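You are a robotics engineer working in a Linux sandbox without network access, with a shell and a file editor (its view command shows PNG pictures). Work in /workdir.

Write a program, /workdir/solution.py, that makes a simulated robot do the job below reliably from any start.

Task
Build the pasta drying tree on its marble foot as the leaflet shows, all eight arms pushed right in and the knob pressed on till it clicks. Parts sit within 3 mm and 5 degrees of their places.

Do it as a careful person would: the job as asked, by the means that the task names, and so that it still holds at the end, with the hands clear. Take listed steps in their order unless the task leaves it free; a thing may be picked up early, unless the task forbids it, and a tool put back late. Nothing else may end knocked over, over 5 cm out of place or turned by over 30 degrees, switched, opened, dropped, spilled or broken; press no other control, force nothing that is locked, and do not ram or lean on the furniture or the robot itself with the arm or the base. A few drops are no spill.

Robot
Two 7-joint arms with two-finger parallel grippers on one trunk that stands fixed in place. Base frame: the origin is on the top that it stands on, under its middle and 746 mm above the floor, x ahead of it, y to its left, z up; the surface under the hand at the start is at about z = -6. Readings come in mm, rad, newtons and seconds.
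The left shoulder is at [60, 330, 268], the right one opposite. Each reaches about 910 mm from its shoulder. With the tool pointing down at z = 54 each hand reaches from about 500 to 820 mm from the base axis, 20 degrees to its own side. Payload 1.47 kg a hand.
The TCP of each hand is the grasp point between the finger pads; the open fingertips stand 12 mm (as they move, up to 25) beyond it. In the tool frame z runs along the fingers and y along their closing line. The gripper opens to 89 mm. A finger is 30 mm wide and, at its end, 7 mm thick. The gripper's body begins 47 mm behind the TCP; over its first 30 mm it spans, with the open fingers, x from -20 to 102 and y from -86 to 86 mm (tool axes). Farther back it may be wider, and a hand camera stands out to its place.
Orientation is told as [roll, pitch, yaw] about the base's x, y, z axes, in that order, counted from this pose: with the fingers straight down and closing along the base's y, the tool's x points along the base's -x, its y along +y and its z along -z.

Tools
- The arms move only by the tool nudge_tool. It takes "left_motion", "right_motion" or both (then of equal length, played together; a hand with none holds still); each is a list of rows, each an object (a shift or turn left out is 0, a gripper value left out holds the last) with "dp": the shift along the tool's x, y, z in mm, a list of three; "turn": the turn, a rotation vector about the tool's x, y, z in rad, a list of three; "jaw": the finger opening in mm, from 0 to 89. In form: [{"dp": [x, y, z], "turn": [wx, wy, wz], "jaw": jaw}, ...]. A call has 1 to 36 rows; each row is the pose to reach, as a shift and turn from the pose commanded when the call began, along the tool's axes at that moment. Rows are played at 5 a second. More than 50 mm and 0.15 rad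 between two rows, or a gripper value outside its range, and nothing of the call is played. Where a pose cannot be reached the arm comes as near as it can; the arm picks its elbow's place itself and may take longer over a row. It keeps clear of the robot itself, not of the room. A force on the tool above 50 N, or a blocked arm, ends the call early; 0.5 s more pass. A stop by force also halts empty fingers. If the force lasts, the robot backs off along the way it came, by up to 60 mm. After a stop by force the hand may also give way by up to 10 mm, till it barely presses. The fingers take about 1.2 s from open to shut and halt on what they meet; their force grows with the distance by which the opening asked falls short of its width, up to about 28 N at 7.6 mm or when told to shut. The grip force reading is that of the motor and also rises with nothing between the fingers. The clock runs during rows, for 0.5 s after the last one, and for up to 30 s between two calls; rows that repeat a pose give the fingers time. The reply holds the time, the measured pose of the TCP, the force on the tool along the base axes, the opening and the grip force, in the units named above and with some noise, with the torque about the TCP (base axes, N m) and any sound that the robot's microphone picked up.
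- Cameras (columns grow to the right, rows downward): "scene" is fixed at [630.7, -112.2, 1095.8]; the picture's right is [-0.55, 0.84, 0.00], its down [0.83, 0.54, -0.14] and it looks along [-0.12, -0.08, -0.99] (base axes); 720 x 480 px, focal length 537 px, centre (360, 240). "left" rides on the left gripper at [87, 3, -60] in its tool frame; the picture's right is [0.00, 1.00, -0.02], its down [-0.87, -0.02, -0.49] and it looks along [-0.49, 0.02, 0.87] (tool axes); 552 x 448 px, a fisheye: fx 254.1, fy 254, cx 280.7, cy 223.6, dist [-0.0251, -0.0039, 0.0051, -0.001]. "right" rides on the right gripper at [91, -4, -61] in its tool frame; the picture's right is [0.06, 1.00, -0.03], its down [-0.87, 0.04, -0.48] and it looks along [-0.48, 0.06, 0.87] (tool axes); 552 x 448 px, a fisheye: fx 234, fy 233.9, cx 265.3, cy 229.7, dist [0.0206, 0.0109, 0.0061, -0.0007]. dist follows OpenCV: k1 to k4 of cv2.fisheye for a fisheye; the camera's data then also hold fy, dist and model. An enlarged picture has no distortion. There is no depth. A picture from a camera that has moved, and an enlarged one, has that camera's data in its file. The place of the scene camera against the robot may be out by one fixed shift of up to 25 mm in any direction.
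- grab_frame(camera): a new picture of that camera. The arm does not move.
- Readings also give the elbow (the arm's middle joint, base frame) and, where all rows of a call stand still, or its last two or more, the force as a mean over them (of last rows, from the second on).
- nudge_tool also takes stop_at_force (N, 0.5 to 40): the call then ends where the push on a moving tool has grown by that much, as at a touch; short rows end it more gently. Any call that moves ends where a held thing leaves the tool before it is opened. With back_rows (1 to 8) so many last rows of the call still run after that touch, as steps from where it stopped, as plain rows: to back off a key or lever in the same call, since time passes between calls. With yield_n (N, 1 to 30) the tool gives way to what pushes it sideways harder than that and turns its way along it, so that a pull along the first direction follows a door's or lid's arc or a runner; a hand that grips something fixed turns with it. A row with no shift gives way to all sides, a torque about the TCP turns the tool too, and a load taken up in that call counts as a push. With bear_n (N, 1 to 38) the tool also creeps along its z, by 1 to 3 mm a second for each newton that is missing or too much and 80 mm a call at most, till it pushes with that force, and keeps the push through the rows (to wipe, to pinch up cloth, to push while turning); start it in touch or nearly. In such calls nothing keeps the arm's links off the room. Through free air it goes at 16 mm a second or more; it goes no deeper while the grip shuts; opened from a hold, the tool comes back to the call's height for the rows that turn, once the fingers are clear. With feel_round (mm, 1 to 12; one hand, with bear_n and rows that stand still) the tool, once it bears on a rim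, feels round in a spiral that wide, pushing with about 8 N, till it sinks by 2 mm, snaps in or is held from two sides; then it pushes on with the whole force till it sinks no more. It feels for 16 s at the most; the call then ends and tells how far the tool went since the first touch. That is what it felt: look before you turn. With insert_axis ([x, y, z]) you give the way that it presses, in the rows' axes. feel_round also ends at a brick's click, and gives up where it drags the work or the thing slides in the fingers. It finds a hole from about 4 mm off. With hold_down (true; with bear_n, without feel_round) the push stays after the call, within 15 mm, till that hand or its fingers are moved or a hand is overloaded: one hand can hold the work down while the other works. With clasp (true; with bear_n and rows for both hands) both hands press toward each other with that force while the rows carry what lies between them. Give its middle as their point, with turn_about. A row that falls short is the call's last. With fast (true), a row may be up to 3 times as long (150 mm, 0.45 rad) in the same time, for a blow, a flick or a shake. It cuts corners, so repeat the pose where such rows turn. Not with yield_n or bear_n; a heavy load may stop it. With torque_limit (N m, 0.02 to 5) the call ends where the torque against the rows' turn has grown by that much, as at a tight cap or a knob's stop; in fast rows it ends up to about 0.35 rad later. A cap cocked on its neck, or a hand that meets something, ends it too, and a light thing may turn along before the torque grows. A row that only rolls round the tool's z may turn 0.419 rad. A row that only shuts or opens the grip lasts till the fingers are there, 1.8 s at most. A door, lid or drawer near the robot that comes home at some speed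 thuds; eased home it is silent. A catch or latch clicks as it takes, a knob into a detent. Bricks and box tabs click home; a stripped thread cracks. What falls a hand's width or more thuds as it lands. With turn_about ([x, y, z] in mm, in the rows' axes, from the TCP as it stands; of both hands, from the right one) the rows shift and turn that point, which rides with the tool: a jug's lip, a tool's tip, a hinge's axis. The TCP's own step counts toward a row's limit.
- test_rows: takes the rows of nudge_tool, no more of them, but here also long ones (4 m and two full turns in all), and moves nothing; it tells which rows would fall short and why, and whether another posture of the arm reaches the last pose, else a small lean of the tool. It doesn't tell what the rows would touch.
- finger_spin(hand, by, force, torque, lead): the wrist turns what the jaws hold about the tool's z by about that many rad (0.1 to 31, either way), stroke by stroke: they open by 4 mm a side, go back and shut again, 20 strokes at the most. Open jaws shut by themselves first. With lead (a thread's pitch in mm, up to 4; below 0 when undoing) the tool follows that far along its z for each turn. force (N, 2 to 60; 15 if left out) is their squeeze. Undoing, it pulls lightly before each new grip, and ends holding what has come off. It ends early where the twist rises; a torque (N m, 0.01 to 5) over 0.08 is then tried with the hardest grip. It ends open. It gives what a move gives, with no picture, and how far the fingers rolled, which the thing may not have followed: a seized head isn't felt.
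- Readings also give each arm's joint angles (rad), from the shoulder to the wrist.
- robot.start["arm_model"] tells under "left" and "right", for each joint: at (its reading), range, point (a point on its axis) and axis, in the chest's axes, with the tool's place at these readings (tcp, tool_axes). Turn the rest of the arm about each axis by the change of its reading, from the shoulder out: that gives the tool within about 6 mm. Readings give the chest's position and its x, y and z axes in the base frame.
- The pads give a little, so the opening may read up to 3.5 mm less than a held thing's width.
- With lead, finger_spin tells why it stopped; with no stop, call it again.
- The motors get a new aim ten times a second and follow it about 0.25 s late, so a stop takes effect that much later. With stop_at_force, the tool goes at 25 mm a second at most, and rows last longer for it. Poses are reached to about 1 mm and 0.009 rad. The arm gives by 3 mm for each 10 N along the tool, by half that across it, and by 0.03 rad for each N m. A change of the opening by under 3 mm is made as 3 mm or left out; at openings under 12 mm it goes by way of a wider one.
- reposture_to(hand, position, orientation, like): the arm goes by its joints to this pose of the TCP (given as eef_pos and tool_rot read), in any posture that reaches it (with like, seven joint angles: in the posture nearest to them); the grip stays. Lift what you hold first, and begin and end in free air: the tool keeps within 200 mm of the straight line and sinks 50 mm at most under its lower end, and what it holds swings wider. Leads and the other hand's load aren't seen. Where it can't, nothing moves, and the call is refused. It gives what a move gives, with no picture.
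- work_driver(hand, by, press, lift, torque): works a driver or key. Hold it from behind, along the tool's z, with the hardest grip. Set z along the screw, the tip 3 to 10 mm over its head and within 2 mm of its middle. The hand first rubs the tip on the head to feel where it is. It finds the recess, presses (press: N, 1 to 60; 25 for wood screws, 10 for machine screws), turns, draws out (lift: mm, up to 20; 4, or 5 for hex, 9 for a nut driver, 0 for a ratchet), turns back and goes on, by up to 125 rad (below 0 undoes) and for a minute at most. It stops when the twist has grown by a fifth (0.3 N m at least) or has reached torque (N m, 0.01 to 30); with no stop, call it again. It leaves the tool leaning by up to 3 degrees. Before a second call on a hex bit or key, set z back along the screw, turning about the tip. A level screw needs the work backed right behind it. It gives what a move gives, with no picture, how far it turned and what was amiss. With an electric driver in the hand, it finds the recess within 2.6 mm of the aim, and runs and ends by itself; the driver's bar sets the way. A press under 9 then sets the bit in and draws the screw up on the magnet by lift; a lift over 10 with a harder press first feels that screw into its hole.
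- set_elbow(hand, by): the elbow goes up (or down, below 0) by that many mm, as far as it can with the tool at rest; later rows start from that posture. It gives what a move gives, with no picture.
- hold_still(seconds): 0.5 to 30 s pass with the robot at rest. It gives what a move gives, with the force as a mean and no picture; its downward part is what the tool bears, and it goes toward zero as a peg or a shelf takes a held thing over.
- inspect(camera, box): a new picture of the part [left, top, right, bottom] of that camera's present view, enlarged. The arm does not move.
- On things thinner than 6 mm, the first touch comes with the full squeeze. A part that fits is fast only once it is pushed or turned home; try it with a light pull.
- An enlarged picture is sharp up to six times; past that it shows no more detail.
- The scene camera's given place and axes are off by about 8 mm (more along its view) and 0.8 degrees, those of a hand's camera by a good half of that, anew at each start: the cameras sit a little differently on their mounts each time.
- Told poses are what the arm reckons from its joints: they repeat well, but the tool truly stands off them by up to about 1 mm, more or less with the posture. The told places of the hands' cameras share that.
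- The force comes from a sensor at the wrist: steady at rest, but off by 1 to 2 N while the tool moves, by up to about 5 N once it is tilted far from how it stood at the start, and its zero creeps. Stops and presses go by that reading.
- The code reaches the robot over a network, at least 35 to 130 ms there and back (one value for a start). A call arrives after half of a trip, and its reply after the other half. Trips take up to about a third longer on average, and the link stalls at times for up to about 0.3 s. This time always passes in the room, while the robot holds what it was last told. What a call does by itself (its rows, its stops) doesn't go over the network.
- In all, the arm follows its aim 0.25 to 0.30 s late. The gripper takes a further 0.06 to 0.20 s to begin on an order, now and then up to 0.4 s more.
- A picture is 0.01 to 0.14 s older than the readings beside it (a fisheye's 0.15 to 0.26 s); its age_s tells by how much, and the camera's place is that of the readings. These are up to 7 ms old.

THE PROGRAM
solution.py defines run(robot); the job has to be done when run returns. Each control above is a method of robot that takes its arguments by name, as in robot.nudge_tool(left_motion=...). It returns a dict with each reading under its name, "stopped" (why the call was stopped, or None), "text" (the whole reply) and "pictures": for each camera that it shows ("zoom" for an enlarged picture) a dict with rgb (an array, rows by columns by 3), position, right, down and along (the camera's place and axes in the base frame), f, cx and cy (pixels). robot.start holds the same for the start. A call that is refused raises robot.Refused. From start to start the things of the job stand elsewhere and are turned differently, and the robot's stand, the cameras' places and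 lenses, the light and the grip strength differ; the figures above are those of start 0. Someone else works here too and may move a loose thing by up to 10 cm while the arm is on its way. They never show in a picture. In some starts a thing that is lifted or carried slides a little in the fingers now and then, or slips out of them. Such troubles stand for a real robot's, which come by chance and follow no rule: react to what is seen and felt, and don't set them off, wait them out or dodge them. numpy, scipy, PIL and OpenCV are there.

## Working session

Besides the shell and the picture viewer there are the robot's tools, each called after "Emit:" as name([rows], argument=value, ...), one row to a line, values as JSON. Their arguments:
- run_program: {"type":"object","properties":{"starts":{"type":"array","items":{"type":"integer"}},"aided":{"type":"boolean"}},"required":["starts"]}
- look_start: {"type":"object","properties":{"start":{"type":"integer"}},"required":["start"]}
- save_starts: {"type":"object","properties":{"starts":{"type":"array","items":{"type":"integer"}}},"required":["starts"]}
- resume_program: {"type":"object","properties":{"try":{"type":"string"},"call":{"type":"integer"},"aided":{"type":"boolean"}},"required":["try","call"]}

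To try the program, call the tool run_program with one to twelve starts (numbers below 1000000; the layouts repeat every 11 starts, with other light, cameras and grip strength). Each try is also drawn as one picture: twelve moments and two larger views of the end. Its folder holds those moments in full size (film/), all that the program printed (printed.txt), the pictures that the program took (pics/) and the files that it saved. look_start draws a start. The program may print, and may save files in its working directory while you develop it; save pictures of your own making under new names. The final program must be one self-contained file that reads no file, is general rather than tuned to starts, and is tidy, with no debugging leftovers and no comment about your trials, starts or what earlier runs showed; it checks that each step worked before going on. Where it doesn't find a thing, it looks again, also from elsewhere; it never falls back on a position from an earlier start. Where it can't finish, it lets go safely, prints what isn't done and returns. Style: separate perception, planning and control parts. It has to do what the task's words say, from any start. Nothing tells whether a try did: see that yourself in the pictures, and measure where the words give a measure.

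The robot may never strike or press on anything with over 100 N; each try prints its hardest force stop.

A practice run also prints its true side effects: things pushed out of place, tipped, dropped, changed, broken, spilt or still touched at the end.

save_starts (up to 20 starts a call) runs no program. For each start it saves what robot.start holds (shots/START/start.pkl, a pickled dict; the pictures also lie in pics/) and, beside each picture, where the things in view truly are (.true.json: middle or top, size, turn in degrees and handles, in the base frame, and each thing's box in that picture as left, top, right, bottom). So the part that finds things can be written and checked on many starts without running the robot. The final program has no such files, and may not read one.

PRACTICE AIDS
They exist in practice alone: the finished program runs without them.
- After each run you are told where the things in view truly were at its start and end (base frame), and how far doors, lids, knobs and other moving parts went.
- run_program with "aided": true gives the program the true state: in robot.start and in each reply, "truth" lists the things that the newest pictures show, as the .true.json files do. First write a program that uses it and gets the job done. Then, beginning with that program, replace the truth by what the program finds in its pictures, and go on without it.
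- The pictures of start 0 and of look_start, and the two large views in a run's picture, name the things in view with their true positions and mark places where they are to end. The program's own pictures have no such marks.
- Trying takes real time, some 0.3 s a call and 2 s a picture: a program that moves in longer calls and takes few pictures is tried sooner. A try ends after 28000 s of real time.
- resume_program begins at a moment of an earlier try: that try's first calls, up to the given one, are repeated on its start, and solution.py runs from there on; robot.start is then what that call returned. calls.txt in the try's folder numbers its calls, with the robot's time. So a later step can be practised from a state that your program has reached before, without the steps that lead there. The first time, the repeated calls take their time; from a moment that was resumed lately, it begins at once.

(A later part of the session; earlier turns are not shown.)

```bash
cd /workdir && cat src/e_job.py
```

```text
# ======================================================================================
# The job
# ======================================================================================

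WIDTHS = {"post": [POST_WIDTH], "head": [2 * NECK_RADIUS, 2 * COLLAR_RADIUS], "dowel": [2 * DOWEL_RADIUS],
          "knob": [2 * KNOB_RADIUS]}
SURVEY_SPOTS = [(260, 170), (400, -190), (180, -60), (570, -200), (90, 130), (270, 330), (420, 20), (260, -260)]
PECKS = 1.9 * np.array([(0, 0, 0), X, -X, Y, -Y, 2 * X, -2 * X, X + Y, -X - Y, X - Y, Y - X])    # tries round a hole
SEATING_FORCE = 40.0        # more than a dowel's press fit takes
PIVOT_TORQUE = 0.22         # N m: more than pivots a dowel in its hole, less than turns the foot


@dataclass
class Load:
    hand: str
    kind: str
    held: np.ndarray        # the part's pose in the tool's frame
    tipped: bool            # whether it is only held to be stood up


class Job:
    def __init__(self, robot):
        self.rig, self.world = Rig(robot), World()
        self.sight = Sight(self.world, robot.start["pictures"], self.rig.aim)
        self.arms = {hand: ArmModel(robot.start, hand, self.sight.mounts[hand]) for hand in OTHER}
        self.planner = Planner(self.world, self.arms)
        self.tactics = Tactics(self.world, self.planner)
        self.load = None
        self.proud = None           # the hole whose dowel is started but not yet home
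        self.crooked = set(range(8))
        self.knob_sits = self.knob_clicked = False
        self.tree_missed = False

    # ---- getting about

    def carried(self, hand):
        load = self.load
        return load_balls(load.kind, load.held, self.world.scale) if load and load.hand == hand else ()

    def go(self, hand, posture):
        rig, other = self.rig, OTHER[hand]
        if np.abs(rig.posture(hand) - posture).max() > 0.02:
            rods = self.planner.arm_rods(other, rig.posture(other), rig.opening(other), self.carried(other))
            route = self.planner.path(hand, rig.posture(hand), posture, rods, rig.opening(hand), self.carried(hand))
            if route is None:
                raise Setback(f"the {hand} arm has no free way")
            rig.travel(hand, self.arms[hand], route)

    def park(self, hand):
        self.go(hand, self.planner.rest[hand])

    def begin(self, choice, what, jaw=None, alone=True):
        """Brings a hand to the first pose of a choice, with the other hand out of the way."""
        if choice.mark < 0:
            raise Setback(f"no hand can {what}")
        rig, hand = self.rig, choice.hand
        if alone:
            self.park(OTHER[hand])
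        if jaw is not None and jaw < rig.opening(hand) - 8:
            rig.grip(hand, jaw)
        try:
            self.go(hand, choice.postures[0])
            rig.reach(hand, choice.poses[0], jaw=jaw)
        except Setback:
            self.planner.balked.append((hand, choice.postures[0]))
            raise
        return hand

    def get_ready(self):
        rig = self.rig
        for hand in OTHER:
            rise = max(0, HEADROOM + 50 - rig.pose(hand)[2, 3])
            rig.move(hand, shifted(rig.aim[hand], UP * rise))
        near = {hand: np.linalg.norm(origin(rig.pose(hand)) - self.arms[OTHER[hand]].base) for hand in OTHER}
        for hand in sorted(OTHER, key=near.get):
            self.park(hand)

    # ---- looking

    def look(self, hand, points=None):
        """A picture from a hand's camera, enlarged so as to just show the points."""
        rig = self.rig
        box = None if points is None else self.sight.box(hand, rig.pose(hand), points)
        picture = rig.picture(hand, box)
        return self.sight.view(hand, {side: (rig.pose(side), rig.opening(side)) for side in OTHER}, picture)

    def survey(self, wanted):
        """Looks over the table from one place after another till it has seen so many of each kind."""
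        world, sight = self.world, self.sight
        hands = [hand for hand in OTHER if not self.carried(hand)]
        found = {kind: [] for kind in wanted}
        for spot in world.missed + SURVEY_SPOTS:
            choice = best(choice for hand in hands
                          for choice in self.tactics.vantages(hand, np.r_[spot, world.table], 440, (-30, -15)))
            lacking = [kind for kind in wanted if len(found[kind]) < wanted[kind]]
            if not lacking:
                break
            if choice.mark > 0:
                view = self.look(self.begin(choice, "look", jaw=89))
                for kind in lacking:
                    self.collect(choice.hand, kind, sight.spot(kind, view, wanted[kind] + 2), found[kind], wanted[kind])
        world.missed = []
        for kind, parts in found.items():
            if not parts:
                raise Setback(f"no {kind} is to be seen")
            world.loose[kind] = parts
            world.seen_dowels += [part.copy() for part in parts if kind == "dowel"]
            world.outline += [corner[:2] for part in parts for corner in sight.bounds(kind, part, -5)]

    def collect(self, hand, kind, guesses, found, count):
        """Adds to those found the guesses that an enlarged picture bears out."""
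        for guess in guesses:
            if len(found) < count and not any(same_place(guess, other) for other in found):
                part = self.sight.fit_loose(kind, guess, [self.look(hand, self.sight.bounds(kind, guess, 28))])
                if part is not None and not any(same_place(part, other) for other in found):
                    found.append(part)

    def measure_foot(self):
        """Finds the foot, the table's height, the kit's size and how the cameras sit on the hands."""
        rig, world = self.rig, self.world
        self.survey({"foot": 1})
        world.foot = world.loose.pop("foot")[0]
        world.foot[2, 3] = world.table + FOOT_HEIGHT
        looks = []
        for hand in OTHER:
            for choice in self.tactics.calibration_tour(hand):
                self.begin(choice, "look at the foot")
                looks.append((hand, self.look(hand, self.sight.bounds("foot", world.foot, 22))))
        offsets = self.sight.calibrate(looks)
        if offsets is None:
            raise Setback("the looks at the foot don't agree")
        for hand, offset in offsets.items():
            rig.offset[hand] = rig.offset[hand] + offset
            rig.aim[hand] = shifted(rig.aim[hand], offset)

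    def find_parts(self):
        self.survey({"post": 1, "head": 1, "knob": 1, "dowel": 8})

    def find_tree(self):
        """Finds the foot again, and with it all that it carries."""
        world = self.world
        choice = best(choice for hand in OTHER if not self.carried(hand)
                      for choice in self.tactics.vantages(hand, origin(world.foot), 480, (-45, -30, -15)))
        hand = self.begin(choice, "look for the foot", jaw=89)
        foot = self.sight.hunt_foot(self.look(hand, self.sight.bounds("foot", world.foot, 100)))
        if foot is None:
            raise Setback("the foot is not to be seen")
        shift = (origin(foot) - origin(world.foot)) * [1, 1, 0]
        world.foot = shifted(world.foot, shift)
        world.head = None if world.head is None else shifted(world.head, shift)

    def see(self, hand, kind, guess, margin, window=None):
        """The pose of the foot or of a part that stands on it."""
        view = self.look(hand, self.sight.bounds(window or kind, guess, margin))
        found = self.sight.fit(kind, guess, [view], LYING if kind == "foot" else STANDING)
        if found is None:
            self.tree_missed = True
            raise Setback(f"the {kind} is not where it was")
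        return found

    def see_head(self, hand):
        world = self.world
        world.head = self.see(hand, "head", world.head, 22)
        world.foot = shifted(world.foot, (origin(world.head) - origin(world.foot)) * [1, 1, 0])

    def locate(self, hand, kind, part):
        """Puts right the pose of a loose part and of those beside it, from where the hand is and from a step aside."""
        rig, world = self.rig, self.world
        here, bounds = rig.aim[hand], self.sight.bounds(kind, part, 18)
        views = []
        aside = self.tactics.step_aside(hand, rig.posture(hand), rig.opening(hand))
        if aside is not None:
            rig.reach(hand, here @ aside)
            views.append(self.look(hand, bounds))
            rig.reach(hand, here)
        views.append(self.look(hand, bounds))
        for other in world.loose[kind]:
            if np.linalg.norm(origin(other) - origin(part)) < 42:
                found = self.sight.fit_loose(kind, other, views)
                if found is not None:
                    other[:] = found
                elif other is part:
                    self.lose(kind, origin(part))
                    raise Setback(f"the {kind} is not where it was")

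    # ---- taking and putting

    def take(self, kind, part, hands=tuple(OTHER)):
        """Looks at a loose part from close by, grips it and lifts it."""
        rig, world = self.rig, self.world
        choice = self.close_in(kind, part, hands)
        hand, (clear, over, grasp) = choice.hand, choice.poses
        rig.reach(hand, over, jaw=OPENING[kind])
        window = self.sight.bounds(kind, part, 25)
        before = self.look(hand, window) if kind == "dowel" else None
        self.grasp(hand, kind, grasp, bite(choice.option) - LEAST_BITE if kind == "dowel" else 4.5)
        held = inverse(rig.pose(hand)) @ grasp @ choice.option
        held = pose(origin(held) * [1, 0, 1], np.cross(axis(held), axis(held) * [1, 0, 1])) @ pose(turn=turn_of(held))
        lain = rig.aim[hand]
        if kind == "dowel" and self.tactics.is_jammed(part):
            self.unhook(choice, part)
        self.load = Load(hand, kind, held, is_tipped(kind, part))
        rig.move(hand, shifted(lain, UP * 14), over, step=6)
        self.check_load()
        if before and not self.sight.rest_stayed(part, before, self.look(hand, window)):
            world.stuck.append(part.copy())
            rig.move(hand, lain, step=3, guard=6, free=False)
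            self.let_go(hand, OPENING[kind], over)
            raise Setback("the rest came up with the dowel")
        world.loose[kind] = [other for other in world.loose[kind] if other is not part]
        rig.reach(hand, clear, step=15)

    def close_in(self, kind, part, hands):
        """Brings a hand over a loose part; gives the way to take it as it is seen from there."""
        choice = self.tactics.taking(kind, part, hands)
        for _ in range(3):
            hand = self.begin(choice, f"take the {kind}", jaw=56)
            self.locate(hand, kind, part)
            choice = self.tactics.taking(kind, part, hands, like=choice)
            if choice.hand == hand and np.abs(choice.postures[0] - self.rig.posture(hand)).max() < ALIKE + 0.1:
                return choice
        raise Setback(f"no grip on the {kind} holds up to a close look")

    def grasp(self, hand, kind, tool, slack=4.5):
        """Lowers the open fingers round a part, to within slack of a pose, and shuts them on it."""
        rig = self.rig
        idle = rig.force(hand)
        for _ in range(2):
            rig.move(hand, tool, step=3, guard=5, free=False)
            self.ease(hand, idle)
            if rig.pose(hand)[2, 3] - tool[2, 3] < slack:
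                break
        else:
            self.world.futile.append(tool)
            raise Setback(f"the fingers met something above the {kind}")
        width = rig.grip(hand, 0)
        if not any(-4 < width - usual * self.world.scale < 2.5 for usual in WIDTHS[kind]):
            self.world.futile.append(tool)
            raise Setback(f"the fingers shut to {width} mm, which is not the {kind}")

    def unhook(self, taking, dowel):
        """Works a gripped dowel out from between the lugs while the other hand's fingertips hold the rest down."""
        rig, hand = self.rig, taking.hand
        choice = self.tactics.pinning(taking, dowel)
        if choice.mark < 0:
            return
        helper = self.begin(choice, "hold the rest down", jaw=0, alone=False)
        clear, over, touch = choice.poses
        self.world.futile.append(touch)
        rig.reach(helper, over, step=12)
        rig.move(helper, shifted(touch, -UP * 14), step=2, guard=8, free=False)
        rig.move(helper, shifted(rig.aim[helper], -UP * 6), step=2, free=False)
        idle = rig.force(hand)
        for move in [move @ rig.aim[hand] for move in self.tactics.unhooking(dowel)]:
            rig.move(hand, move, step=1.2, free=False)
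        for _ in range(5):
            if 2.5 < (idle - rig.force(hand))[2] < 20:
                rig.move(hand, shifted(rig.aim[hand], UP * 3), step=1.2, free=False)
        rig.move(helper, over, clear, step=12)

    def ease(self, hand, idle):
        """Lifts a hand that bears on something till it just doesn't."""
        for _ in range(3):
            push = (self.rig.force(hand) - idle)[2]
            if push < 1.2:
                return
            self.rig.move(hand, shifted(self.rig.aim[hand], UP * (0.7 + push / 3)), free=False)

    def lose(self, kind, near):
        self.world.loose[kind] = []
        self.world.missed.append(near[:2])

    def need(self, kind, count=1):
        if not self.world.loose[kind]:
            self.survey({kind: count})

    def check_load(self):
        load = self.load
        if self.rig.opening(load.hand) < WIDTHS[load.kind][0] * self.world.scale - 5:
            self.load, self.world.upset = None, True
            self.lose(load.kind, origin(self.rig.pose(load.hand)))
            raise Setback(f"the {load.kind} slipped out of the fingers")

    def check_hold(self):
        """Sees with the carrying hand's camera how its load lies in the fingers."""
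        self.check_load()
        load, tool = self.load, self.rig.pose(self.load.hand)
        view = self.look(load.hand, self.sight.bounds(load.kind, tool @ load.held, 10, held=load.kind != "dowel"))
        self.fit_load(view, (HELD, SLID))

    def fit_load(self, view, spreads):
        view = view.within(self.rig.pose(self.load.hand))
        for spread in spreads:
            held = self.sight.fit(self.load.kind, self.load.held, [view], spread)
            if held is not None:
                self.load.held = held
                return True
        return False

    def aim_load(self, goal, at, step=15):
        """Brings the load to a pose, truest at this height on its axis."""
        rig, load = self.rig, self.load
        rig.reach(load.hand, goal @ inverse(load.held), step=step)
        error = self.world.on_axis(goal, at) - self.world.on_axis(rig.pose(load.hand) @ load.held, at)
        if np.linalg.norm(error) > 0.45:
            rig.reach(load.hand, shifted(rig.aim[load.hand], error))

    def lower(self, home, at, depth, force):
        """Lowers the load into or onto its place till it bears; tells how far short of home it is."""
        rig, load = self.rig, self.load
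< truncated lines 312-419 >
...s would keep the hands from it."""
        if not self.load:
            self.need("knob")
            if self.tactics.knob_is_handy(self.world.loose["knob"][0]):
                return
            self.take("knob", self.world.loose["knob"][0])
        self.put_down()

    def turn_tree(self, angle):
        """Turns the whole tree on the table by one of its arms, and keeps it from wandering off its site."""
        rig, world = self.rig, self.world
        if not angle:
            return
        choice = self.tactics.turning(angle, [hand for hand in OTHER if not self.carried(hand)])
        hand = self.begin(choice, "turn the tree", jaw=PEEPING)
        self.see_head(hand)
        grip, lag = self.tactics.root_grip(*choice.option), np.sign(angle) * TURN_LAG
        homeward = np.clip(origin(world.stand) - origin(world.head), -15, 15) * [1, 1, 0]
        self.grasp(hand, "dowel", grip)
        way = [shifted(turned(rig.aim[hand], origin(world.head), share * (angle + lag)), share * homeward)
               for share in np.linspace(0, 1, 9)[1:]]
        rig.move(hand, *way, step=6, free=False)
        world.head = turned(rig.pose(hand), origin(rig.pose(hand)), -lag) @ inverse(grip) @ world.head
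        self.let_go(hand, PEEPING, shifted(rig.aim[hand], UP * 50))
        self.see_head(hand)

    def fetch_dowel(self):
        """Takes a dowel, unless one is in hand, with the tree turned so that a hole is within easy reach."""
        if not self.load:
            self.need("dowel", 8 - len(self.world.filled))
            angle, hand, dowel = self.tactics.next_arm()
            self.turn_tree(angle)
            self.take("dowel", dowel, [hand])
        self.check_hold()
        self.turn_tree(self.tactics.turn_for(self.load.hand, self.load.held))

    def fit_arm(self, count):
        """Sees to it that so many arms are home."""
        rig, world = self.rig, self.world
        if self.proud is not None:
            ways = [self.tactics.fitting(hand, self.proud) for hand in OTHER]
        elif len(world.filled) >= count:
            return
        else:
            self.fetch_dowel()
            ways = [self.tactics.fitting(self.load.hand, hole, self.load.held) for hole in self.tactics.open_holes()]
        fit, hold = max(ways, key=lambda pair: pair[0].mark)
        hand = self.begin(fit, "bring the dowel to a hole")
        holder = self.hold_head(hold)
        if self.proud is None:
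            self.enter_dowel(hand, holder, fit.option)
        self.press_dowel(hand, holder, fit.option)
        self.let_go(holder, OPENING["head"], shifted(rig.aim[holder], UP * 55))

    def hold_head(self, hold):
        holder = self.begin(hold, "hold the head", jaw=OPENING["head"], alone=False)
        self.see_head(holder)
        grip = self.tactics.neck_grip(bearing(axis(hold.poses[0], 0)))
        self.rig.reach(holder, shifted(grip, UP * 28))
        self.grasp(holder, "head", grip)
        return holder

    def sight_dowel(self, hand, holder, hole):
        """Sees the head and the carried dowel with the same camera, that of the hand that holds the head."""
        rig, world, load = self.rig, self.world, self.load
        self.check_hold()
        self.see_head(holder)
        ahead = world.seat(hole) @ pose(UP * (HOLE_DEPTH * world.scale + 14))
        rig.reach(hand, ahead @ inverse(load.held), step=12)
        self.check_load()
        if not self.fit_load(self.look(holder, self.sight.bounds("dowel", ahead, 14, held=True)), (CHECKED, HELD)):
            raise Setback("the dowel is not to be seen in the fingers")

    def enter_dowel(self, hand, holder, hole):
        """Starts the carried dowel in its hole, firmly enough to stay there, and lets go of it."""
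        rig, world = self.rig, self.world
        for offset in PECKS:
            self.sight_dowel(hand, holder, hole)
            seat = world.seat(hole)
            self.aim_load(seat @ pose(offset + UP * (HOLE_DEPTH * world.scale + 4)), -DOWEL_LENGTH / 2)
            before = rig.aim[hand]
            if self.feed(hand, holder, axis(seat)) - 4 > 5:
                world.filled.add(hole)
                self.proud = hole
                self.let_go(hand, 26, shifted(rig.aim[hand], 45 * axis(seat)))
                return
            rig.reach(hand, shifted(before, 10 * axis(seat)), step=5)
        raise Setback("the dowel won't go into its hole")

    def feed(self, hand, holder, out):
        """Moves the dowel on, yielding sideways, till it meets a firm resistance. Tells how far it went."""
        rig = self.rig
        idle, apart = rig.force(hand), origin(rig.pose(hand)) - origin(rig.pose(holder))
        shift = -10 * out
        for _ in range(8):
            rig.reach(hand, shifted(rig.aim[hand], shift), step=2, free=False)
            self.check_load()
            push = rig.force(hand) - idle
            force, went = push @ out, (apart - origin(rig.pose(hand)) + origin(rig.pose(holder))) @ out
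            print('    feed', np.round([force, went - 4], 1), push - force * out)
            if force > 13 or went > 18 or (force > 6 and went < 8):
                break
            shift = np.clip((push - force * out) / 4, -1, 1) - np.clip((15 - force) / 2, 2, 5) * out
        rig.reach(hand, shifted(rig.aim[hand], out * force / 2), step=3, free=False)
        return went

    def press_dowel(self, hand, holder, hole):
        """Pushes a started dowel home by its end, against the hand on the neck."""
        rig, world = self.rig, self.world
        seat = world.seat(hole)
        behind = self.tactics.push_pose(seat @ pose(UP * (HOLE_DEPTH * world.scale + 2)))
        rig.reach(hand, behind)
        rig.grip(hand, 0)
        rest = origin(rig.aim[holder])
        for _ in range(3):
            short = self.push_end(hand, holder, seat)
            rig.move_both({hand: origin(behind) - origin(rig.aim[hand]), holder: rest - origin(rig.aim[holder])}, 5)
            if short < 0.5:
                break
        rig.reach(hand, shifted(rig.aim[hand], UP * 50))
        if short >= 0.5:
            raise Setback("the dowel won't go right in")
        self.proud = None
        if short == -np.inf:
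            world.filled.remove(hole)
            self.lose("dowel", origin(seat))
            raise Setback("the dowel has fallen out of its hole")

    def push_end(self, hand, holder, seat):
        """Pushes harder and harder. The holder keeps its place; the pusher yields so as not to bend the
        dowel, which would jam. Tells how far short of home it stopped: -inf if there was nothing to push."""
        rig, out = self.rig, axis(seat)
        idle, idle_moment, holder_idle = rig.force(hand), rig.moment(hand), rig.force(holder)
        anchor, root = origin(rig.pose(holder)), self.world.on_axis(seat, DOWEL_ROOT)
        length = np.linalg.norm(origin(self.tactics.push_pose(seat)) - root)
        shifts, hard_at = {hand: -20 * out, holder: 4 * out}, []
        for _ in range(18):
            if not rig.move_both(shifts, int(np.linalg.norm(shifts[hand]) / 4) + 1):
                break
            push, give = rig.force(hand) - idle, anchor - origin(rig.pose(holder))
            lever = origin(rig.pose(hand)) + give - root
            bending = 1000 * (rig.moment(hand) - idle_moment) + np.cross(lever, push)
            sideways = np.cross(bending, lever) / (lever @ lever)
            force, short = push @ out, np.linalg.norm(lever) - length
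            print('    press', np.round([force, short], 1), sideways, (rig.force(holder) - holder_idle)[2].round(1))
            if short < -6 and force < 3:
                return -np.inf
            hard_at = hard_at + [short] if force > SEATING_FORCE - 8 else []
            if len(hard_at) > 2 and force > SEATING_FORCE and short < 0.5 and hard_at[-3] - short < 0.7:
                return short
            advance = np.clip((SEATING_FORCE + 4 - force) / 2, -2, 7)
            give[2] = np.clip((rig.force(holder) - holder_idle)[2] / 6, -1, 1)
            shifts = {hand: (give @ out - advance) * out + np.clip((2.5 if short > 0 else 1) * sideways, -3, 3),
                      holder: give + 0.25 * advance * unit(out * [1, 1, 0])}
        return np.inf

    def true_arms(self):
        """Sets every arm straight, and once more those that then stand askew when seen from above."""
        for _ in range(3):
            while self.crooked:
                choice = handiest(self.tactics.turnings(self.crooked, [0, 0.2, -0.2]), self.rig.postures())
                if choice.mark > 0:
                    self.true_arm(choice)
                self.crooked.remove(choice.option[0])
            crown = self.world.on_axis(self.world.head, HOLE_HEIGHT)
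            choices = [choice for hand in OTHER for choice in self.tactics.vantages(hand, crown, 380)]
            if choices:
                hand = self.begin(handiest(choices, self.rig.postures()), "look at the arms", jaw=89)
                tips = [self.world.on_axis(self.world.seat(hole), DOWEL_LENGTH / 2 + 15) for hole in range(8)]
                self.crooked = self.sight.crooked_arms(self.look(hand, np.array(tips)))
            if not self.crooked:
                return

    def true_arm(self, choice):
        """Pivots a dowel from one end of the sideways play in its hole to the other, and then to the middle."""
        rig = self.rig
        hand = self.begin(choice, "set an arm straight", jaw=PEEPING)
        self.see_head(hand)
        self.grasp(hand, "dowel", self.tactics.root_grip(*choice.option))
        start = rig.aim[hand]
        stops = self.feel_play(hand, PIVOT_TORQUE)
        print('    stops', choice.option, np.degrees(stops))
        rig.move(hand, turned(start, origin(self.world.head), stops[0] - 1.6 * DOWEL_PLAY), step=2, free=False)
        self.let_go(hand, PEEPING, shifted(rig.aim[hand], UP * 50))

    def feel_play(self, hand, torque):
        """Turns a hand round the head's axis, one way and then the other. Tells at which angles it met the torque."""
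        rig, start, stops = self.rig, self.rig.aim[hand], []
        for angle in (17 * DEG, -20 * DEG):
            rig.twist(hand, origin(self.world.head), angle, torque)
            stops.append(turn_of(rig.pose(hand) @ inverse(start))[2])
        return stops

    def set_knob(self):
        rig, world = self.rig, self.world
        if self.knob_sits:
            return
        choice, home = self.bring("knob")
        hand = choice.hand
        self.see_head(hand)
        home = shifted(home, world.on_axis(world.head, NECK_TOP) - origin(home))
        for offset in PECKS:
            self.check_hold()
            if self.lower(shifted(home, choice.poses[0][:3, :3] @ offset), 0, (PEG_TOP - NECK_TOP) * world.scale, 4) < 7:
                break
            rig.reach(hand, shifted(rig.aim[hand], UP * 20), step=10)
        else:
            raise Setback("the knob won't go onto its peg")
        self.knob_sits, self.knob_clicked = True, rig.heard("snap", "click")
        self.let_go(hand, OPENING["knob"], shifted(rig.aim[hand], UP * 45))

    def press_knob(self):
        """Presses on the knob with the shut fingertips, harder and harder, till it has clicked."""
        rig = self.rig
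        choice = self.tactics.from_above(NECK_TOP + KNOB_HEIGHT, 0, rig.postures())
        hand, top = self.begin(choice, "press the knob", jaw=0), choice.poses[1]
        rig.reach(hand, shifted(top, UP * 10), step=10)
        idle, sink = rig.force(hand), 12
        for _ in range(12):
            astray = (origin(top) - origin(rig.pose(hand))) * [1, 1, 0]
            rig.move(hand, shifted(rig.aim[hand], astray - UP * sink), step=3, free=False)
            force = (rig.force(hand) - idle)[2]
            self.knob_clicked |= rig.heard("snap", "click")
            print('    knob', np.round([force, rig.pose(hand)[2, 3] - top[2, 3]], 1), self.knob_clicked)
            if force > (20 if self.knob_clicked else SEATING_FORCE):
                break
            sink = np.clip((SEATING_FORCE + 3 - force) / 3, 1, 4)
        rig.reach(hand, choice.poses[0], step=10)
        if not self.knob_clicked:
            raise Setback("the knob has not clicked")

    def square_head(self):
        """Turns the head to the middle of the play that the post has in it and in the foot."""
        rig = self.rig
        choice = self.tactics.from_above(DISC_TOP + 2, OPENING["head"], rig.postures())
        hand = self.begin(choice, "turn the head", jaw=OPENING["head"])
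        self.grasp(hand, "head", choice.poses[1])
        start = rig.aim[hand]
        stops = self.feel_play(hand, PIVOT_TORQUE / 2)
        print('    twist', np.degrees(stops))
        rig.move(hand, turned(start, origin(self.world.head), np.mean(stops)), step=2, free=False)
        self.let_go(hand, OPENING["head"], shifted(rig.aim[hand], UP * 65))

    def clear_hands(self):
        for hand in OTHER:
            self.park(hand)

    # ---- setbacks

    def draw_back(self):
        """Empty hands let go of what they steady, and both hands rise."""
        rig = self.rig
        if self.load:
            with suppress(Setback):
                self.check_load()
        for hand in OTHER:
            if not self.carried(hand) and 3 < rig.opening(hand) < 80 and rig.reading[f"{hand}_grasp_force"] > 8:
                rig.grip(hand, rig.opening(hand) + 9)
            if rig.pose(hand)[2, 3] < HEADROOM:
                rig.move(hand, shifted(rig.aim[hand], UP * 25), backed(shifted(rig.aim[hand], UP * 25), 35), step=10)

    def attempt(self, step, tries=12):
        for count in range(1, tries + 1):
            try:
                if count > 1:
                    self.draw_back()
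                if self.tree_missed:
                    self.tree_missed = False
                    self.find_tree()
                if self.load and count % 3 == 0:
                    self.put_down()
                step()
                return True
            except Setback as trouble:
                print(f"Setback: {trouble}.")
        return False

    def steps(self):
        return ([("raising the hands", self.get_ready), ("finding the foot", self.measure_foot),
                 ("finding the parts", self.find_parts), ("the post", self.set_post), ("the head", self.set_head),
                 ("laying the knob ready", self.free_knob)]
                + [(f"arm {count}", partial(self.fit_arm, count)) for count in range(1, 9)]
                + [("setting the arms straight", self.true_arms), ("the knob", self.set_knob),
                   ("pressing the knob on", self.press_knob), ("squaring the head", self.square_head)])

    def leave(self):
        if self.load:
            self.put_down()
        self.clear_hands()


def run(robot):
    job = Job(robot)
    steps = job.steps()
    while steps and job.attempt(steps[0][1]):
        steps.pop(0)
    if steps:
        print("Not done:", ", ".join(name for name, _ in steps))
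        job.attempt(job.draw_back)
    job.attempt(job.leave)
```

```bash
cd /workdir && sed -n 305,425p src/e_job.py
```

```text
        error = self.world.on_axis(goal, at) - self.world.on_axis(rig.pose(load.hand) @ load.held, at)
        if np.linalg.norm(error) > 0.45:
            rig.reach(load.hand, shifted(rig.aim[load.hand], error))

    def lower(self, home, at, depth, force):
        """Lowers the load into or onto its place till it bears; tells how far short of home it is."""
        rig, load = self.rig, self.load
        self.aim_load(shifted(home, UP * (depth + 5)), at)
        rig.move(load.hand, shifted(rig.aim[load.hand], -UP * (depth + 5 + force / 3)), step=2, guard=force, free=False)
        self.check_load()
        return self.world.on_axis(rig.pose(load.hand) @ load.held, at)[2] - self.world.on_axis(home, at)[2]

    def let_go(self, hand, jaw, *retreat):
        self.rig.grip(hand, jaw)
        if self.carried(hand):
            self.load = None
        self.rig.reach(hand, *retreat)

    def fetch(self, kind):
        """Takes the post, head or knob, unless it is in hand. One that has tipped over is first stood up."""
        for _ in range(6):
            if not self.load:
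                self.need(kind)
                self.take(kind, self.world.loose[kind][0])
            if not self.load.tipped:
                return
            self.put_down()
        raise Setback(f"the {kind} won't stand up")

    def bring(self, kind):
        """Carries the post, head or knob over its place."""
        self.fetch(kind)
        choice = self.tactics.mounting(self.load.hand, kind, self.load.held)
        self.begin(choice, f"mount the {kind}")
        self.check_load()
        return choice, choice.poses[1] @ self.load.held

    def put_down(self):
        """Puts the load on a free spot of the table from which it is easily taken."""
        rig, load = self.rig, self.load
        self.check_hold()
        choice = self.tactics.putting(load.hand, load.kind, load.held)
        hand = self.begin(choice, f"put the {load.kind} down")
        rig.reach(hand, shifted(choice.poses[1], UP * 12), step=15)
        self.check_load()
        idle = rig.force(hand)
        rig.move(hand, shifted(choice.poses[1], -UP * 4), step=2, guard=3, free=False)
        self.ease(hand, idle)
        self.world.loose[load.kind].append(choice.option)
        if load.tipped:
            self.lose(load.kind, origin(choice.option))
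        self.let_go(hand, OPENING[load.kind], shifted(rig.aim[hand], UP * 15), choice.poses[0])

    # ---- the steps

    def set_post(self):
        rig, world = self.rig, self.world
        if world.post_stands:
            return
        world.stand = self.tactics.stand()
        choice, home = self.bring("post")
        hand = choice.hand
        foot = self.see(hand, "foot", world.foot, 14, "socket")
        foot = pose(origin(foot), UP * bearing(axis(foot, 0)))
        home, world.foot = foot @ inverse(world.foot) @ home, foot
        for offset in PECKS:
            self.check_hold()
            if self.lower(home @ pose(offset), -POST_LENGTH / 2, TENON_LENGTH * world.scale, 14) < 4:
                break
            rig.reach(hand, shifted(rig.aim[hand], UP * 25), step=10)
        else:
            raise Setback("the post won't go into the foot")
        self.shift_foot(hand, home)
        world.post_stands = True
        self.let_go(hand, OPENING["post"], backed(rig.aim[hand], 70))

    def shift_foot(self, hand, post):
        """Slides the foot by the post to where the tree has room."""
        rig, world = self.rig, self.world
        grip = post @ inverse(self.load.held)
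        shift, angle = origin(world.stand) - origin(world.foot), turn_of(inverse(world.foot) @ world.stand)[2]
        shift[2] = 0
        if np.linalg.norm(shift) > 6 or abs(angle) > 8 * DEG:
            play = unit(shift + 1e-6) * min(7, np.linalg.norm(shift) / 2)
            beyond = angle + 3.5 * DEG * np.sign(angle) * (abs(angle) > 8 * DEG)
            way = [shifted(turned(grip, origin(post), share * beyond), share * (shift + play))
                   for share in (0, 0.5, 1)]
            rig.move(hand, *way, step=6, free=False)
            grip, world.foot = (shifted(turned(thing, origin(post), angle), shift) for thing in (grip, world.foot))
        rig.move(hand, grip, step=6, free=False)

    def set_head(self):
        rig, world = self.rig, self.world
        if world.head is not None:
            return
        choice, home = self.bring("head")
        hand = choice.hand
        post = world.foot @ pose(UP * (POST_LENGTH / 2 - TENON_LENGTH) * world.scale)
        rig.reach(hand, choice.poses[0] @ pose(-X * 50))
        change = self.see(hand, "post", post, 20) @ inverse(post)
        for offset, twist in itertools.product(PECKS, (0, choice.option)):
            self.check_hold()
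            goal = change @ shifted(turned(home, origin(home), twist), offset)
            if self.lower(goal, 0, TENON_LENGTH * world.scale, 6) < 6:
                break
            rig.reach(hand, shifted(rig.aim[hand], UP * 12), step=10)
        else:
            raise Setback("the head won't go onto the post")
        rig.move(hand, goal @ inverse(self.load.held), free=False)
        world.head = change @ world.foot @ pose(UP * (POST_LENGTH - 2 * TENON_LENGTH) * world.scale)
        self.let_go(hand, OPENING["head"], shifted(rig.aim[hand], UP * 55))
        self.see_head(hand)

    def free_knob(self):
        """Moves the knob aside if the tree's arms would keep the hands from it."""
        if not self.load:
            self.need("knob")
            if self.tactics.knob_is_handy(self.world.loose["knob"][0]):
                return
            self.take("knob", self.world.loose["knob"][0])
        self.put_down()
```

```bash
cd /workdir && grep -n "def \|^class " src/c_planning.py && sed -n '/^class Tactics/,/def fitting/p' src/c_planning.py
```

```text
44:class ArmModel:
47:    def __init__(self, start, hand, camera):
70:    def links(self, Q):
78:    def tool(self, Q):
81:    def follow(self, goals, Q, keep_swing=False, rounds=14):
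103:    def solve(self, goals, swing):
123:    def freedom(self, Q):
128:    def balls(self, Q, jaw, load=(), fingers=True):
145:def rod_gaps(centres, radii, rods):
157:def beyond_hull(corners, points):
163:def apart(posture, other):
168:def find_route(start, goal, vias, free):
171:    def line(a, b):
174:    def nearest(tree, posture):
177:    def grown(branch, via):
181:    def pruned(route):
197:def load_balls(kind, held, scale):
204:def bite(held):
210:def setting_down(kind, held):
224:class Choice:
233:def best(choices):
237:def handiest(choices, postures):
242:def ranked(choices):
246:class Planner:
249:    def __init__(self, world, arms):
258:    def obstacles(self, without=None):
272:    def arm_rods(self, hand, posture, jaw=40.0, load=()):
276:    def parked(self, hand):
280:    def room_gaps(self, centres, radii):
289:    def gaps(self, hand, Q, rods, jaw, load=(), fingers=True):
299:    def rate(self, hand, options, jaw, rods=None, without=None, swings=SWINGS, fingers=False):
328:    def vias(self, hand, start, goal, spread):
342:    def path(self, hand, start, goal, rods, jaw, load=(), margins=MARGIN * np.array([2, 1, 1, 0.3, 0.3])):
348:        def free(Q, margin):
362:    def is_open(self, choice, jaw, rods):
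367:class Tactics:
370:    def __init__(self, world, planner):
373:    def vantages(self, hand, target, distance, leans=(-30,), rolls=(0,)):
382:    def calibration_tour(self, hand):
384:        def vantages(distances):
391:        def novelty(choice):
402:    def step_aside(self, hand, posture, jaw):
412:    def site(self):
433:    def stand(self):
444:    def grasps(self, kind, part, unusual=False):
448:        def at(point, azimuth, lean, lowest, roll=0.0):
481:    def tipped_grasps(self, kind, part, spins):
503:    def crowding(self, grasp, dowel):
514:    def futility(self, tool):
521:    def approach(kind, grasp):
526:    def takings(self, kind, part, hands):
541:    def mounting(self, hand, kind, held):
562:    def taking(self, kind, part, hands=tuple(OTHER), like=None):
565:        def mark(choice):
582:    def mates(self, dowel):
589:    def splay(self, dowel):
594:    def has_stuck(self, dowel):
597:    def is_jammed(self, dowel):
602:    def unhooking(self, dowel):
609:    def pinning(self, taking, dowel):
625:    def with_pinning(self, takings, dowel):
634:    def knob_is_handy(self, knob):
640:    def free_spots(self, kind):
653:    def putting(self, hand, kind, held):
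671:    def from_above(self, height, jaw, postures):
679:    def neck_grip(self, azimuth):
682:    def push_pose(self, dowel):
687:    def fitting(self, hand, hole, held=None):
698:    def with_holder(self, choices, azimuths):
710:    def root_grip(self, hole, side):
714:    def turnings(self, holes, angles, hands=tuple(OTHER)):
722:    def turning(self, angle, hands):
725:    def open_holes(self):
730:    def next_arm(self):
736:        def offers(dowels, allowance):
745:    def turn_for(self, hand, held):
749:    def best_turn(self, turners, offers):
class Tactics:
    """The ways to do each step of the job, and the best of them."""

    def __init__(self, world, planner):
        self.world, self.planner = world, planner

    def vantages(self, hand, target, distance, leans=(-30,), rolls=(0,)):
        """Ways to aim a hand's camera at a point, the best first."""
        camera = self.planner.arms[hand].camera
        options = []
        for azimuth, lean, roll in itertools.product(range(0, 360, 30), leans, rolls):
            tool = tool_pose(target, azimuth * DEG, lean * DEG, roll * DEG)
            options.append(([tool @ pose(-apply(camera, UP * distance))], 0, None))
        return ranked(self.planner.rate(hand, options, 70, swings=SWINGS[:3], fingers=True))

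    def calibration_tour(self, hand):
        """Looks at the foot from near and far, with the hand turned in as different ways as the arm easily allows."""
        def vantages(distances):
            for distance in distances:
                choices = self.vantages(hand, origin(self.world.foot), distance, (-45, -25, 5), (-22, 0, 22))
                if len(choices) >= 12:
                    break
            return [choice for choice in choices if choice.mark > choices[0].mark - 18]

        def novelty(choice):
            handy = np.abs(choice.postures[0] - tour[0].postures[0]).max() < 1.7
            turns = [turn_of(inverse(choice.poses[0]) @ other.poses[0]) for other in tour]
            return handy * np.linalg.norm(np.multiply(turns, [1, 1, 0.6]), axis=1).min()

        near, far = vantages((180, 215, 250)), vantages((360, 320))
        tour = near[:1]
        for choices in (near, near, far, far) if near and far else ():
            tour.append(max(choices, key=novelty))
        return sorted(tour, key=lambda choice: choice.postures[0, 6])

    def step_aside(self, hand, posture, jaw):
        """A free step across a hand's view, in the tool's frame, for a second look; None if there is none."""
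        planner, arm = self.planner, self.planner.arms[hand]
        steps = np.array([pose([0, side, -back]) for side in (55, -55, 35, -35) for back in (0, 25)])
        Q, reached = arm.follow(arm.tool(posture[None]) @ steps, np.tile(posture, (len(steps), 1)))
        rods = np.vstack([planner.obstacles(), planner.parked(OTHER[hand])])
        room = np.minimum(planner.gaps(hand, Q, rods, jaw).min(1), 130 * arm.freedom(Q))
        room = np.where(reached, np.minimum(room, 2 * MARGIN), 0)
        return steps[room.argmax()] if room.max() > MARGIN else None

    def site(self):
        """The place among the parts, nearest to the foot, at which both hands have room to work on the tree."""
        world, s = self.world, self.world.scale
        here = origin(world.foot)
        shifts = np.array([r * heading(a) for r in range(0, 240, 6) for a in np.arange(36) * 10 * DEG])
        places = (here + shifts)[:, :2]
        crown = (DISC_RADIUS + DOWEL_LENGTH - HOLE_DEPTH) * s
        lack = np.maximum(0, crown + 65 - np.linalg.norm(places, axis=1))
        lack += 3 * np.maximum(0, beyond_hull(world.outline, places) + 0.6 * FOOT_RADIUS)
        for arm in self.planner.arms.values():
            reach = np.linalg.norm(places - arm.base[:2], axis=1)
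            lack += np.maximum(0, 330 - reach) + np.maximum(0, reach - 560)
        things = [(world.on_axis(part, z)[:2], radius) for kind, radius, heights in
                  (("head", 45, [0]), ("knob", 20, [0]), ("dowel", 35, [-65, 0, 65]))
                  for part in world.loose[kind] for z in heights]
        for place, radius in things:
            least = min(FOOT_RADIUS * s + radius + 8, np.linalg.norm(here[:2] - place))
            for share in (0.5, 1.0):
                lack += 5 * np.maximum(0, least - np.linalg.norm((here + share * shifts)[:, :2] - place, axis=1))
        return shifted(world.foot, shifts[np.argmin(3 * lack + np.linalg.norm(shifts, axis=1))])

    def stand(self):
        """The foot's pose at the site, turned so that the first dowel has a hole within easy reach."""
        world, site = self.world, self.site()
        grasp, _, taken = self.grasps("dowel", pose_along(UP * (world.table + REST_HEIGHT), X))[0]
        with world.supposing(head=site @ pose(UP * (POST_LENGTH - 2 * TENON_LENGTH) * world.scale)):
            marks = np.array([[self.fitting(hand, hole, inverse(grasp) @ taken)[0].mark
                               for hole in (np.arange(24) + 0.5) / 3] for hand in OTHER])
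        marks = np.clip(np.minimum(marks, np.roll(marks, 1, 1)).max(0), 0, EASY).reshape(4, 6).max(0)
        steps = max(range(-3, 3), key=lambda k: marks[k] - 2 * abs(k))
        return site @ pose(turn=UP * steps * 15 * DEG)

    def grasps(self, kind, part, unusual=False):
        """Tool poses that hold a loose part, each with a cost and the part's pose as it is taken."""
        world = self.world

        def at(point, azimuth, lean, lowest, roll=0.0):
            tool = tool_pose(point, azimuth, lean, roll)
            below = FINGERTIP * abs(tool[2, 2]) + 15 * abs(tool[2, 0]) + (OPENING[kind] / 2 + 7) * abs(tool[2, 1])
            return backed(tool, (lowest + below - point[2]) / abs(tool[2, 2]))

        if is_tipped(kind, part):
            return self.tipped_grasps(kind, part, UNUSUAL_SPINS[kind] if unusual else [0])
        if kind == "head":
            lowest = world.on_axis(part, DISC_TOP)[2] + 1.5
            return [(at(world.on_axis(part, 60), azimuth * DEG, lean * DEG, lowest), 2 * abs(lean), part)
                    for azimuth in range(0, 360, 30) for lean in ((10, -10, 18, -18) if unusual else (0,))]
        if kind == "knob":
            return [(at(world.on_axis(part, 12), azimuth * DEG, lean * DEG, part[2, 3] + 4), 0.4 * abs(lean), part)
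                    for azimuth in range(0, 360, 30) for lean in ((20, -20, 35, -35, -50) if unusual else (0,))]
        found = []
        for end in (1, -1):
            taken = pose_along(origin(part), end * axis(part))
            azimuth = bearing(axis(taken))
            if kind == "post":
                found += [(at(world.on_axis(taken, 12), azimuth + np.pi, -lean * DEG, origin(part)[2] - 10),
                           abs(lean - 45), taken) for lean in ((55, 35) if unusual else (45,))]
                continue
            for along, lean, roll, cost in UNUSUAL_DOWEL_GRIPS if unusual else DOWEL_GRIPS:
                point, flip = world.on_axis(taken, along), -1 if lean < 0 else 1
                grasp = at(point, bearing(flip * axis(taken)), lean * DEG - flip * np.arcsin(axis(taken)[2]),
                           max(point[2] - 9.5 - 0.25 * abs(roll), world.table + 1), roll * DEG)
                depth = bite(inverse(grasp) @ taken)
                on_rail = along > RAIL_SPAN / 2 - 20 and point[2] - world.table > 12
                if depth > LEAST_BITE + 1:
                    cost += 2 * max(0, 7 - depth) + 12 * on_rail + 7 * self.crowding(grasp, part)
                    found.append((grasp, cost, taken @ pose(turn=UP * flip * roll * DEG)))
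        return found

    def tipped_grasps(self, kind, part, spins):
        """Grips across a knob, or the neck or collar of a head, that has tipped over. They cost the less the
        more upright the hand can set it down."""
        world, tilt = self.world, tilt_of(part)
        if kind == "knob":
            place, facing, most = np.r_[world.on_axis(part, 11)[:2], world.lowest(kind, part) + 3], 0, 90 * DEG
        elif tilt < 110 * DEG:
            place, facing, most = world.on_axis(part, DISC_TOP + 2), tilt, 92 * DEG
        else:
            place, facing, most = world.on_axis(part, COLLAR_TOP - 2), tilt - np.pi, 62 * DEG
        face, found = pose(place, UP * bearing(axis(part))) @ pose(turn=Y * facing), []
        for side, lean in itertools.product((1, -1), np.linspace(*LOW_LEANS, 7)):
            slant = side * lean - facing
            tip = [-11 * np.sin(slant), 0, 15 * abs(np.sin(slant))]
            grip = backed(tool_pose(tip, bearing(side * X), side * slant), FINGERTIP)
            held = inverse(face @ grip) @ part
            _, still, rocking = setting_down(kind, held)
            for spin in spins if abs(slant) < most else ():
                grasp = face @ pose(turn=UP * spin * DEG) @ grip
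                found.append((grasp, (still + rocking + abs(spin)) / 3 + 8 * abs(slant), grasp @ held))
        return found

    def crowding(self, grasp, dowel):
        """How deep the backs of the open fingers would cut into the other dowels."""
        world = self.world
        points = [world.on_axis(other, z) for other in world.loose["dowel"] if not same_place(other, dowel)
                  for z in range(-78, 79, 4)]
        points = apply(inverse(grasp), np.reshape(points, (-1, 3)))
        points[:, :2] = np.abs(points[:, :2])
        corners = np.array([(15, 7, FINGERTIP), (15, 14, 15)]) + Y * OPENING["dowel"] / 2
        gaps = np.linalg.norm(np.maximum(points[:, None] - corners, 0), axis=-1)
        return (DOWEL_RADIUS * world.scale + 0.5 - gaps).max(initial=0)

    def futility(self, tool):
        """The cost of trying again where, or just as, it has been tried in vain."""
        changes = [inverse(tool) @ other for other in self.world.futile]
        return sum((12 + 18 * (np.linalg.norm(turn_of(change)) < 9 * DEG)) * (np.linalg.norm(origin(change)) < 16)
                   for change in changes)

    @staticmethod
    def approach(kind, grasp):
        """Tool poses to look at a part, to stand over it and to grip it."""
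        over = shifted(grasp, UP * 24) if kind == "dowel" else backed(shifted(grasp, UP * 10), 28)
        return [over @ pose([0, np.clip(-170 * grasp[2, 1], -30, 30), -60]), over, grasp]

    def takings(self, kind, part, hands):
        """Ways to take a part, the best first. The option of each is the part's pose in the hand."""
        choices, jaws = [], [PEEPING, OPENING[kind], OPENING[kind]]
        for unusual in (False, True):
            options = [(self.approach(kind, grasp), cost + self.futility(grasp), inverse(grasp) @ taken)
                       for grasp, cost, taken in self.grasps(kind, part, unusual)]
            choices += [choice for hand in hands
                        for choice in self.planner.rate(hand, options, jaws, without=kind)]
            usable = ranked(choices)
            if kind == "dowel" and self.is_jammed(part):
                usable = self.with_pinning(usable[:8], part)
            if best(usable).mark > 122:
                break
        return usable

    def mounting(self, hand, kind, held):
        """The way to bring the post, head or knob down onto its place: over it, home, and what may follow."""
        world, s = self.world, self.world.scale
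        grip = inverse(held)
        options = []
        if kind == "post":
            for k in range(4):
                home = world.foot @ pose(UP * (POST_LENGTH / 2 - TENON_LENGTH) * s, UP * k * np.pi / 2) @ grip
                moved = world.stand @ inverse(world.foot) @ home
                options.append(([shifted(home, UP * 60), home, moved, backed(moved, 70)], 0, None))
        elif kind == "head":
            top = world.foot @ pose(UP * (POST_LENGTH - 2 * TENON_LENGTH) * s)
            for k, other in itertools.product(range(8), (np.pi / 4, -np.pi / 4)):
                home = top @ pose(turn=UP * k * np.pi / 4) @ grip
                options.append(([shifted(home, UP * 60), home, turned(home, origin(top), other)], 0, other))
        else:
            for k in range(12):
                home = pose(world.on_axis(world.head, NECK_TOP), UP * k * np.pi / 6) @ grip
                options.append(([shifted(home, UP * 50), home], 0, None))
        return best(self.planner.rate(hand, options, OPENING[kind], without="tree"))

    def taking(self, kind, part, hands=tuple(OTHER), like=None):
        """The best way to take a part from which it can also be put in its place. One that is like an
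        earlier choice has the edge."""
        def mark(choice):
            alike = like and like.hand == choice.hand and np.abs(like.postures[0] - choice.postures[0]).max() < ALIKE
            return choice.mark + 12 * bool(alike)

        choices = sorted(self.takings(kind, part, hands), key=mark, reverse=True)[:12]
        if is_tipped(kind, part):
            return best(choices[:1])
        for least in (112, 0):
            for choice in choices:
                if kind == "dowel":
                    sequel = best(self.fitting(choice.hand, hole, choice.option)[0] for hole in self.open_holes())
                else:
                    sequel = self.mounting(choice.hand, kind, choice.option)
                if sequel.mark > least:
                    return choice
        return Choice(-np.inf)

    def mates(self, dowel):
        """Where the other dowels of a dowel's rest lie, or have lain."""
        world = self.world
        gone = [seen for seen in world.seen_dowels if not any(same_place(seen, loose) for loose in world.loose["dowel"])]
        return [other for other in world.loose["dowel"] + gone if other[2, 3] - world.table > 9
                and np.linalg.norm(origin(other) - origin(dowel)) < 150 and not same_place(other, dowel)]

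    def splay(self, dowel):
        """How much farther a dowel is from its mates at the rail on its z side than at the other."""
        ends = [self.world.on_axis(dowel, z) for z in (-RAIL_SPAN / 2, RAIL_SPAN / 2)]
        return np.median([np.diff(np.abs(apply(inverse(mate), ends)[:, 1])) for mate in self.mates(dowel)] or [0])

    def has_stuck(self, dowel):
        return any(same_place(dowel, other) for other in self.world.stuck)

    def is_jammed(self, dowel):
        """A dowel that lies level but askew on its rest is likely to be jammed between the lugs."""
        level = abs(dowel[2, 2]) < 2.5 * DEG and dowel[2, 3] - self.world.table > 12
        return self.has_stuck(dowel) or (level and 8 < abs(self.splay(dowel)) < 30)

    def unhooking(self, dowel):
        """Moves that free a jammed dowel: the end that splays out rises, then the other."""
        pinched, free = (self.world.on_axis(dowel, np.copysign(RAIL_SPAN / 2, self.splay(dowel)) * side) for side in (-1, 1))
        hinge = 7 * DEG * unit(np.cross(free - pinched, UP))
        first = pose(pinched, hinge) @ pose(-pinched)
        return [first, first @ pose(free, -hinge) @ pose(-free)]

    def pinning(self, taking, dowel):
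        """The way for the other hand to hold down a dowel's rest: by another dowel on it, or by a rail."""
        world, options = self.world, []
        for mate in self.mates(dowel):
            points = ([world.on_axis(mate, z) + UP * DOWEL_RADIUS for z in (-30, 0, 30)]
                      if any(mate is loose for loose in world.loose["dowel"]) else
                      [world.on_axis(mate, z) for z in (-RAIL_SPAN / 2, RAIL_SPAN / 2)])
            for point, quarter, lean, roll in itertools.product(points, range(4), (-45, -25, 0, 15), (-32, 0, 32)):
                tool = tool_pose(point, bearing(axis(mate)) + quarter * np.pi / 2, lean * DEG, roll * DEG)
                tool = tool @ pose([*np.clip(4 * tool[2, :2], -1, 1) * [13, 5], -FINGERTIP])
                cost = np.linalg.norm(point - origin(dowel)) / 6 + (abs(lean) + abs(roll)) / 15 + self.futility(tool)
                options.append(([backed(shifted(tool, UP * 70), 90), shifted(tool, UP * 25), tool], cost - 15, None))
        rods = np.vstack([self.planner.arm_rods(taking.hand, posture, 18) for posture in taking.postures[1:]])
        choices = ranked(self.planner.rate(OTHER[taking.hand], options, 0, rods, swings=SWINGS[:3]))
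        return next((choice for choice in choices[:2] if self.planner.is_open(choice, 0, rods)), Choice(-np.inf))

    def with_pinning(self, takings, dowel):
        """Ways to take a jammed dowel, marked down where the other hand can't well hold its rest."""
        choices, unpinned = [], -np.inf if self.has_stuck(dowel) else 60
        for taking in takings:
            if taking.mark > best(choices).mark + 5:
                mark = min(taking.mark, max(self.pinning(taking, dowel).mark, unpinned))
                choices.append(replace(taking, mark=mark))
        return ranked(choices)

    def knob_is_handy(self, knob):
        """Whether the knob is still easy to get at with arms all round the tree."""
        with self.world.supposing(filled=np.arange(0, 8, 0.25)):
            choice = self.taking("knob", knob)
            return choice.mark > 100 and self.planner.is_open(choice, PEEPING, self.planner.parked(OTHER[choice.hand]))

    def free_spots(self, kind):
        """Places among the things on the table where a part could lie, the roomiest and clearest of the tree first."""
        world = self.world
        outline, foot = np.array(world.outline), origin(world.foot)
        spots = np.array(list(itertools.product(*map(np.arange, outline.min(0), outline.max(0), (30, 30)), [world.table])))
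        rods = [(*foot, *foot, FOOT_RADIUS * world.scale + 10), (0, 0, 0, 0, 0, 0, 130)]
        rods += [(*arm.base, *arm.base, 150) for arm in self.planner.arms.values()]
        rods += [(*world.on_axis(part, -70), *world.on_axis(part, 70), 45) for part in world.seen_dowels]
        rods += [(*origin(part), *origin(part), 60) for other in ("head", "knob") for part in world.loose[other]]
        room = np.minimum(15 - beyond_hull(outline, spots), rod_gaps(spots[:, None], 0, np.array(rods)))
        lack = np.maximum(0, {"post": 100, "head": 50, "dowel": 90, "knob": 25}[kind] - room)
        return spots[np.argsort(12 * lack + np.abs(np.linalg.norm(spots - foot, axis=1) - 310))]

    def putting(self, hand, kind, held):
        """The way to lay a part on a free spot from which it is easily taken. The option is its pose there."""
        lean, choices = setting_down(kind, held)[0], []
        for spot in self.free_spots(kind)[:150]:
            options = []
            for azimuth in range(0, 360, 30):
                part = self.world.laid(kind, tool_pose(spot, azimuth * DEG, lean) @ held, spot)
                tips = apply(part @ inverse(held), [(15, 0, FINGERTIP), (-15, 0, FINGERTIP)])
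                tool = shifted(part @ inverse(held), UP * max(0, spot[2] + 3 - tips[:, 2].min()))
                options.append(([backed(shifted(tool, UP * 25), 45), tool], 0, part))
            ways = ranked(self.planner.rate(hand, options, OPENING[kind]))
            if ways and is_tipped(kind, ways[0].option):
                return max(ways, key=lambda way: way.mark / 3 + self.taking(kind, way.option).mark)
            if ways and ways[0].mark > 115 and (kind != "knob" or self.knob_is_handy(ways[0].option)):
                return ways[0]
            choices += ways[:1]
        return best(choices[:3])

    def from_above(self, height, jaw, postures):
        """The way to bring fingertips down the head's axis to this height, best from near an arm's present posture."""
        place = self.world.on_axis(self.world.head, height) + UP * FINGERTIP
        options = [([tool_pose(place + UP * rise, azimuth * DEG) for rise in (65, 0)], 0, None)
                   for azimuth in range(0, 360, 30)]
        return handiest([choice for hand in OTHER for choice in self.planner.rate(hand, options, jaw, without="tree")],
                        postures)

    def neck_grip(self, azimuth):
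        return tool_pose(self.world.on_axis(self.world.head, DISC_TOP) + UP * (FINGERTIP + 2), azimuth)

    def push_pose(self, dowel):
        """The tool pose in which the side of the shut fingers touches this dowel's outer end."""
        end = self.world.on_axis(dowel, DOWEL_LENGTH / 2)
        return backed(tool_pose(end + 15 * axis(dowel), bearing(axis(dowel)), -np.arcsin(axis(dowel)[2])), 3)

    def fitting(self, hand, hole, held=None):
```

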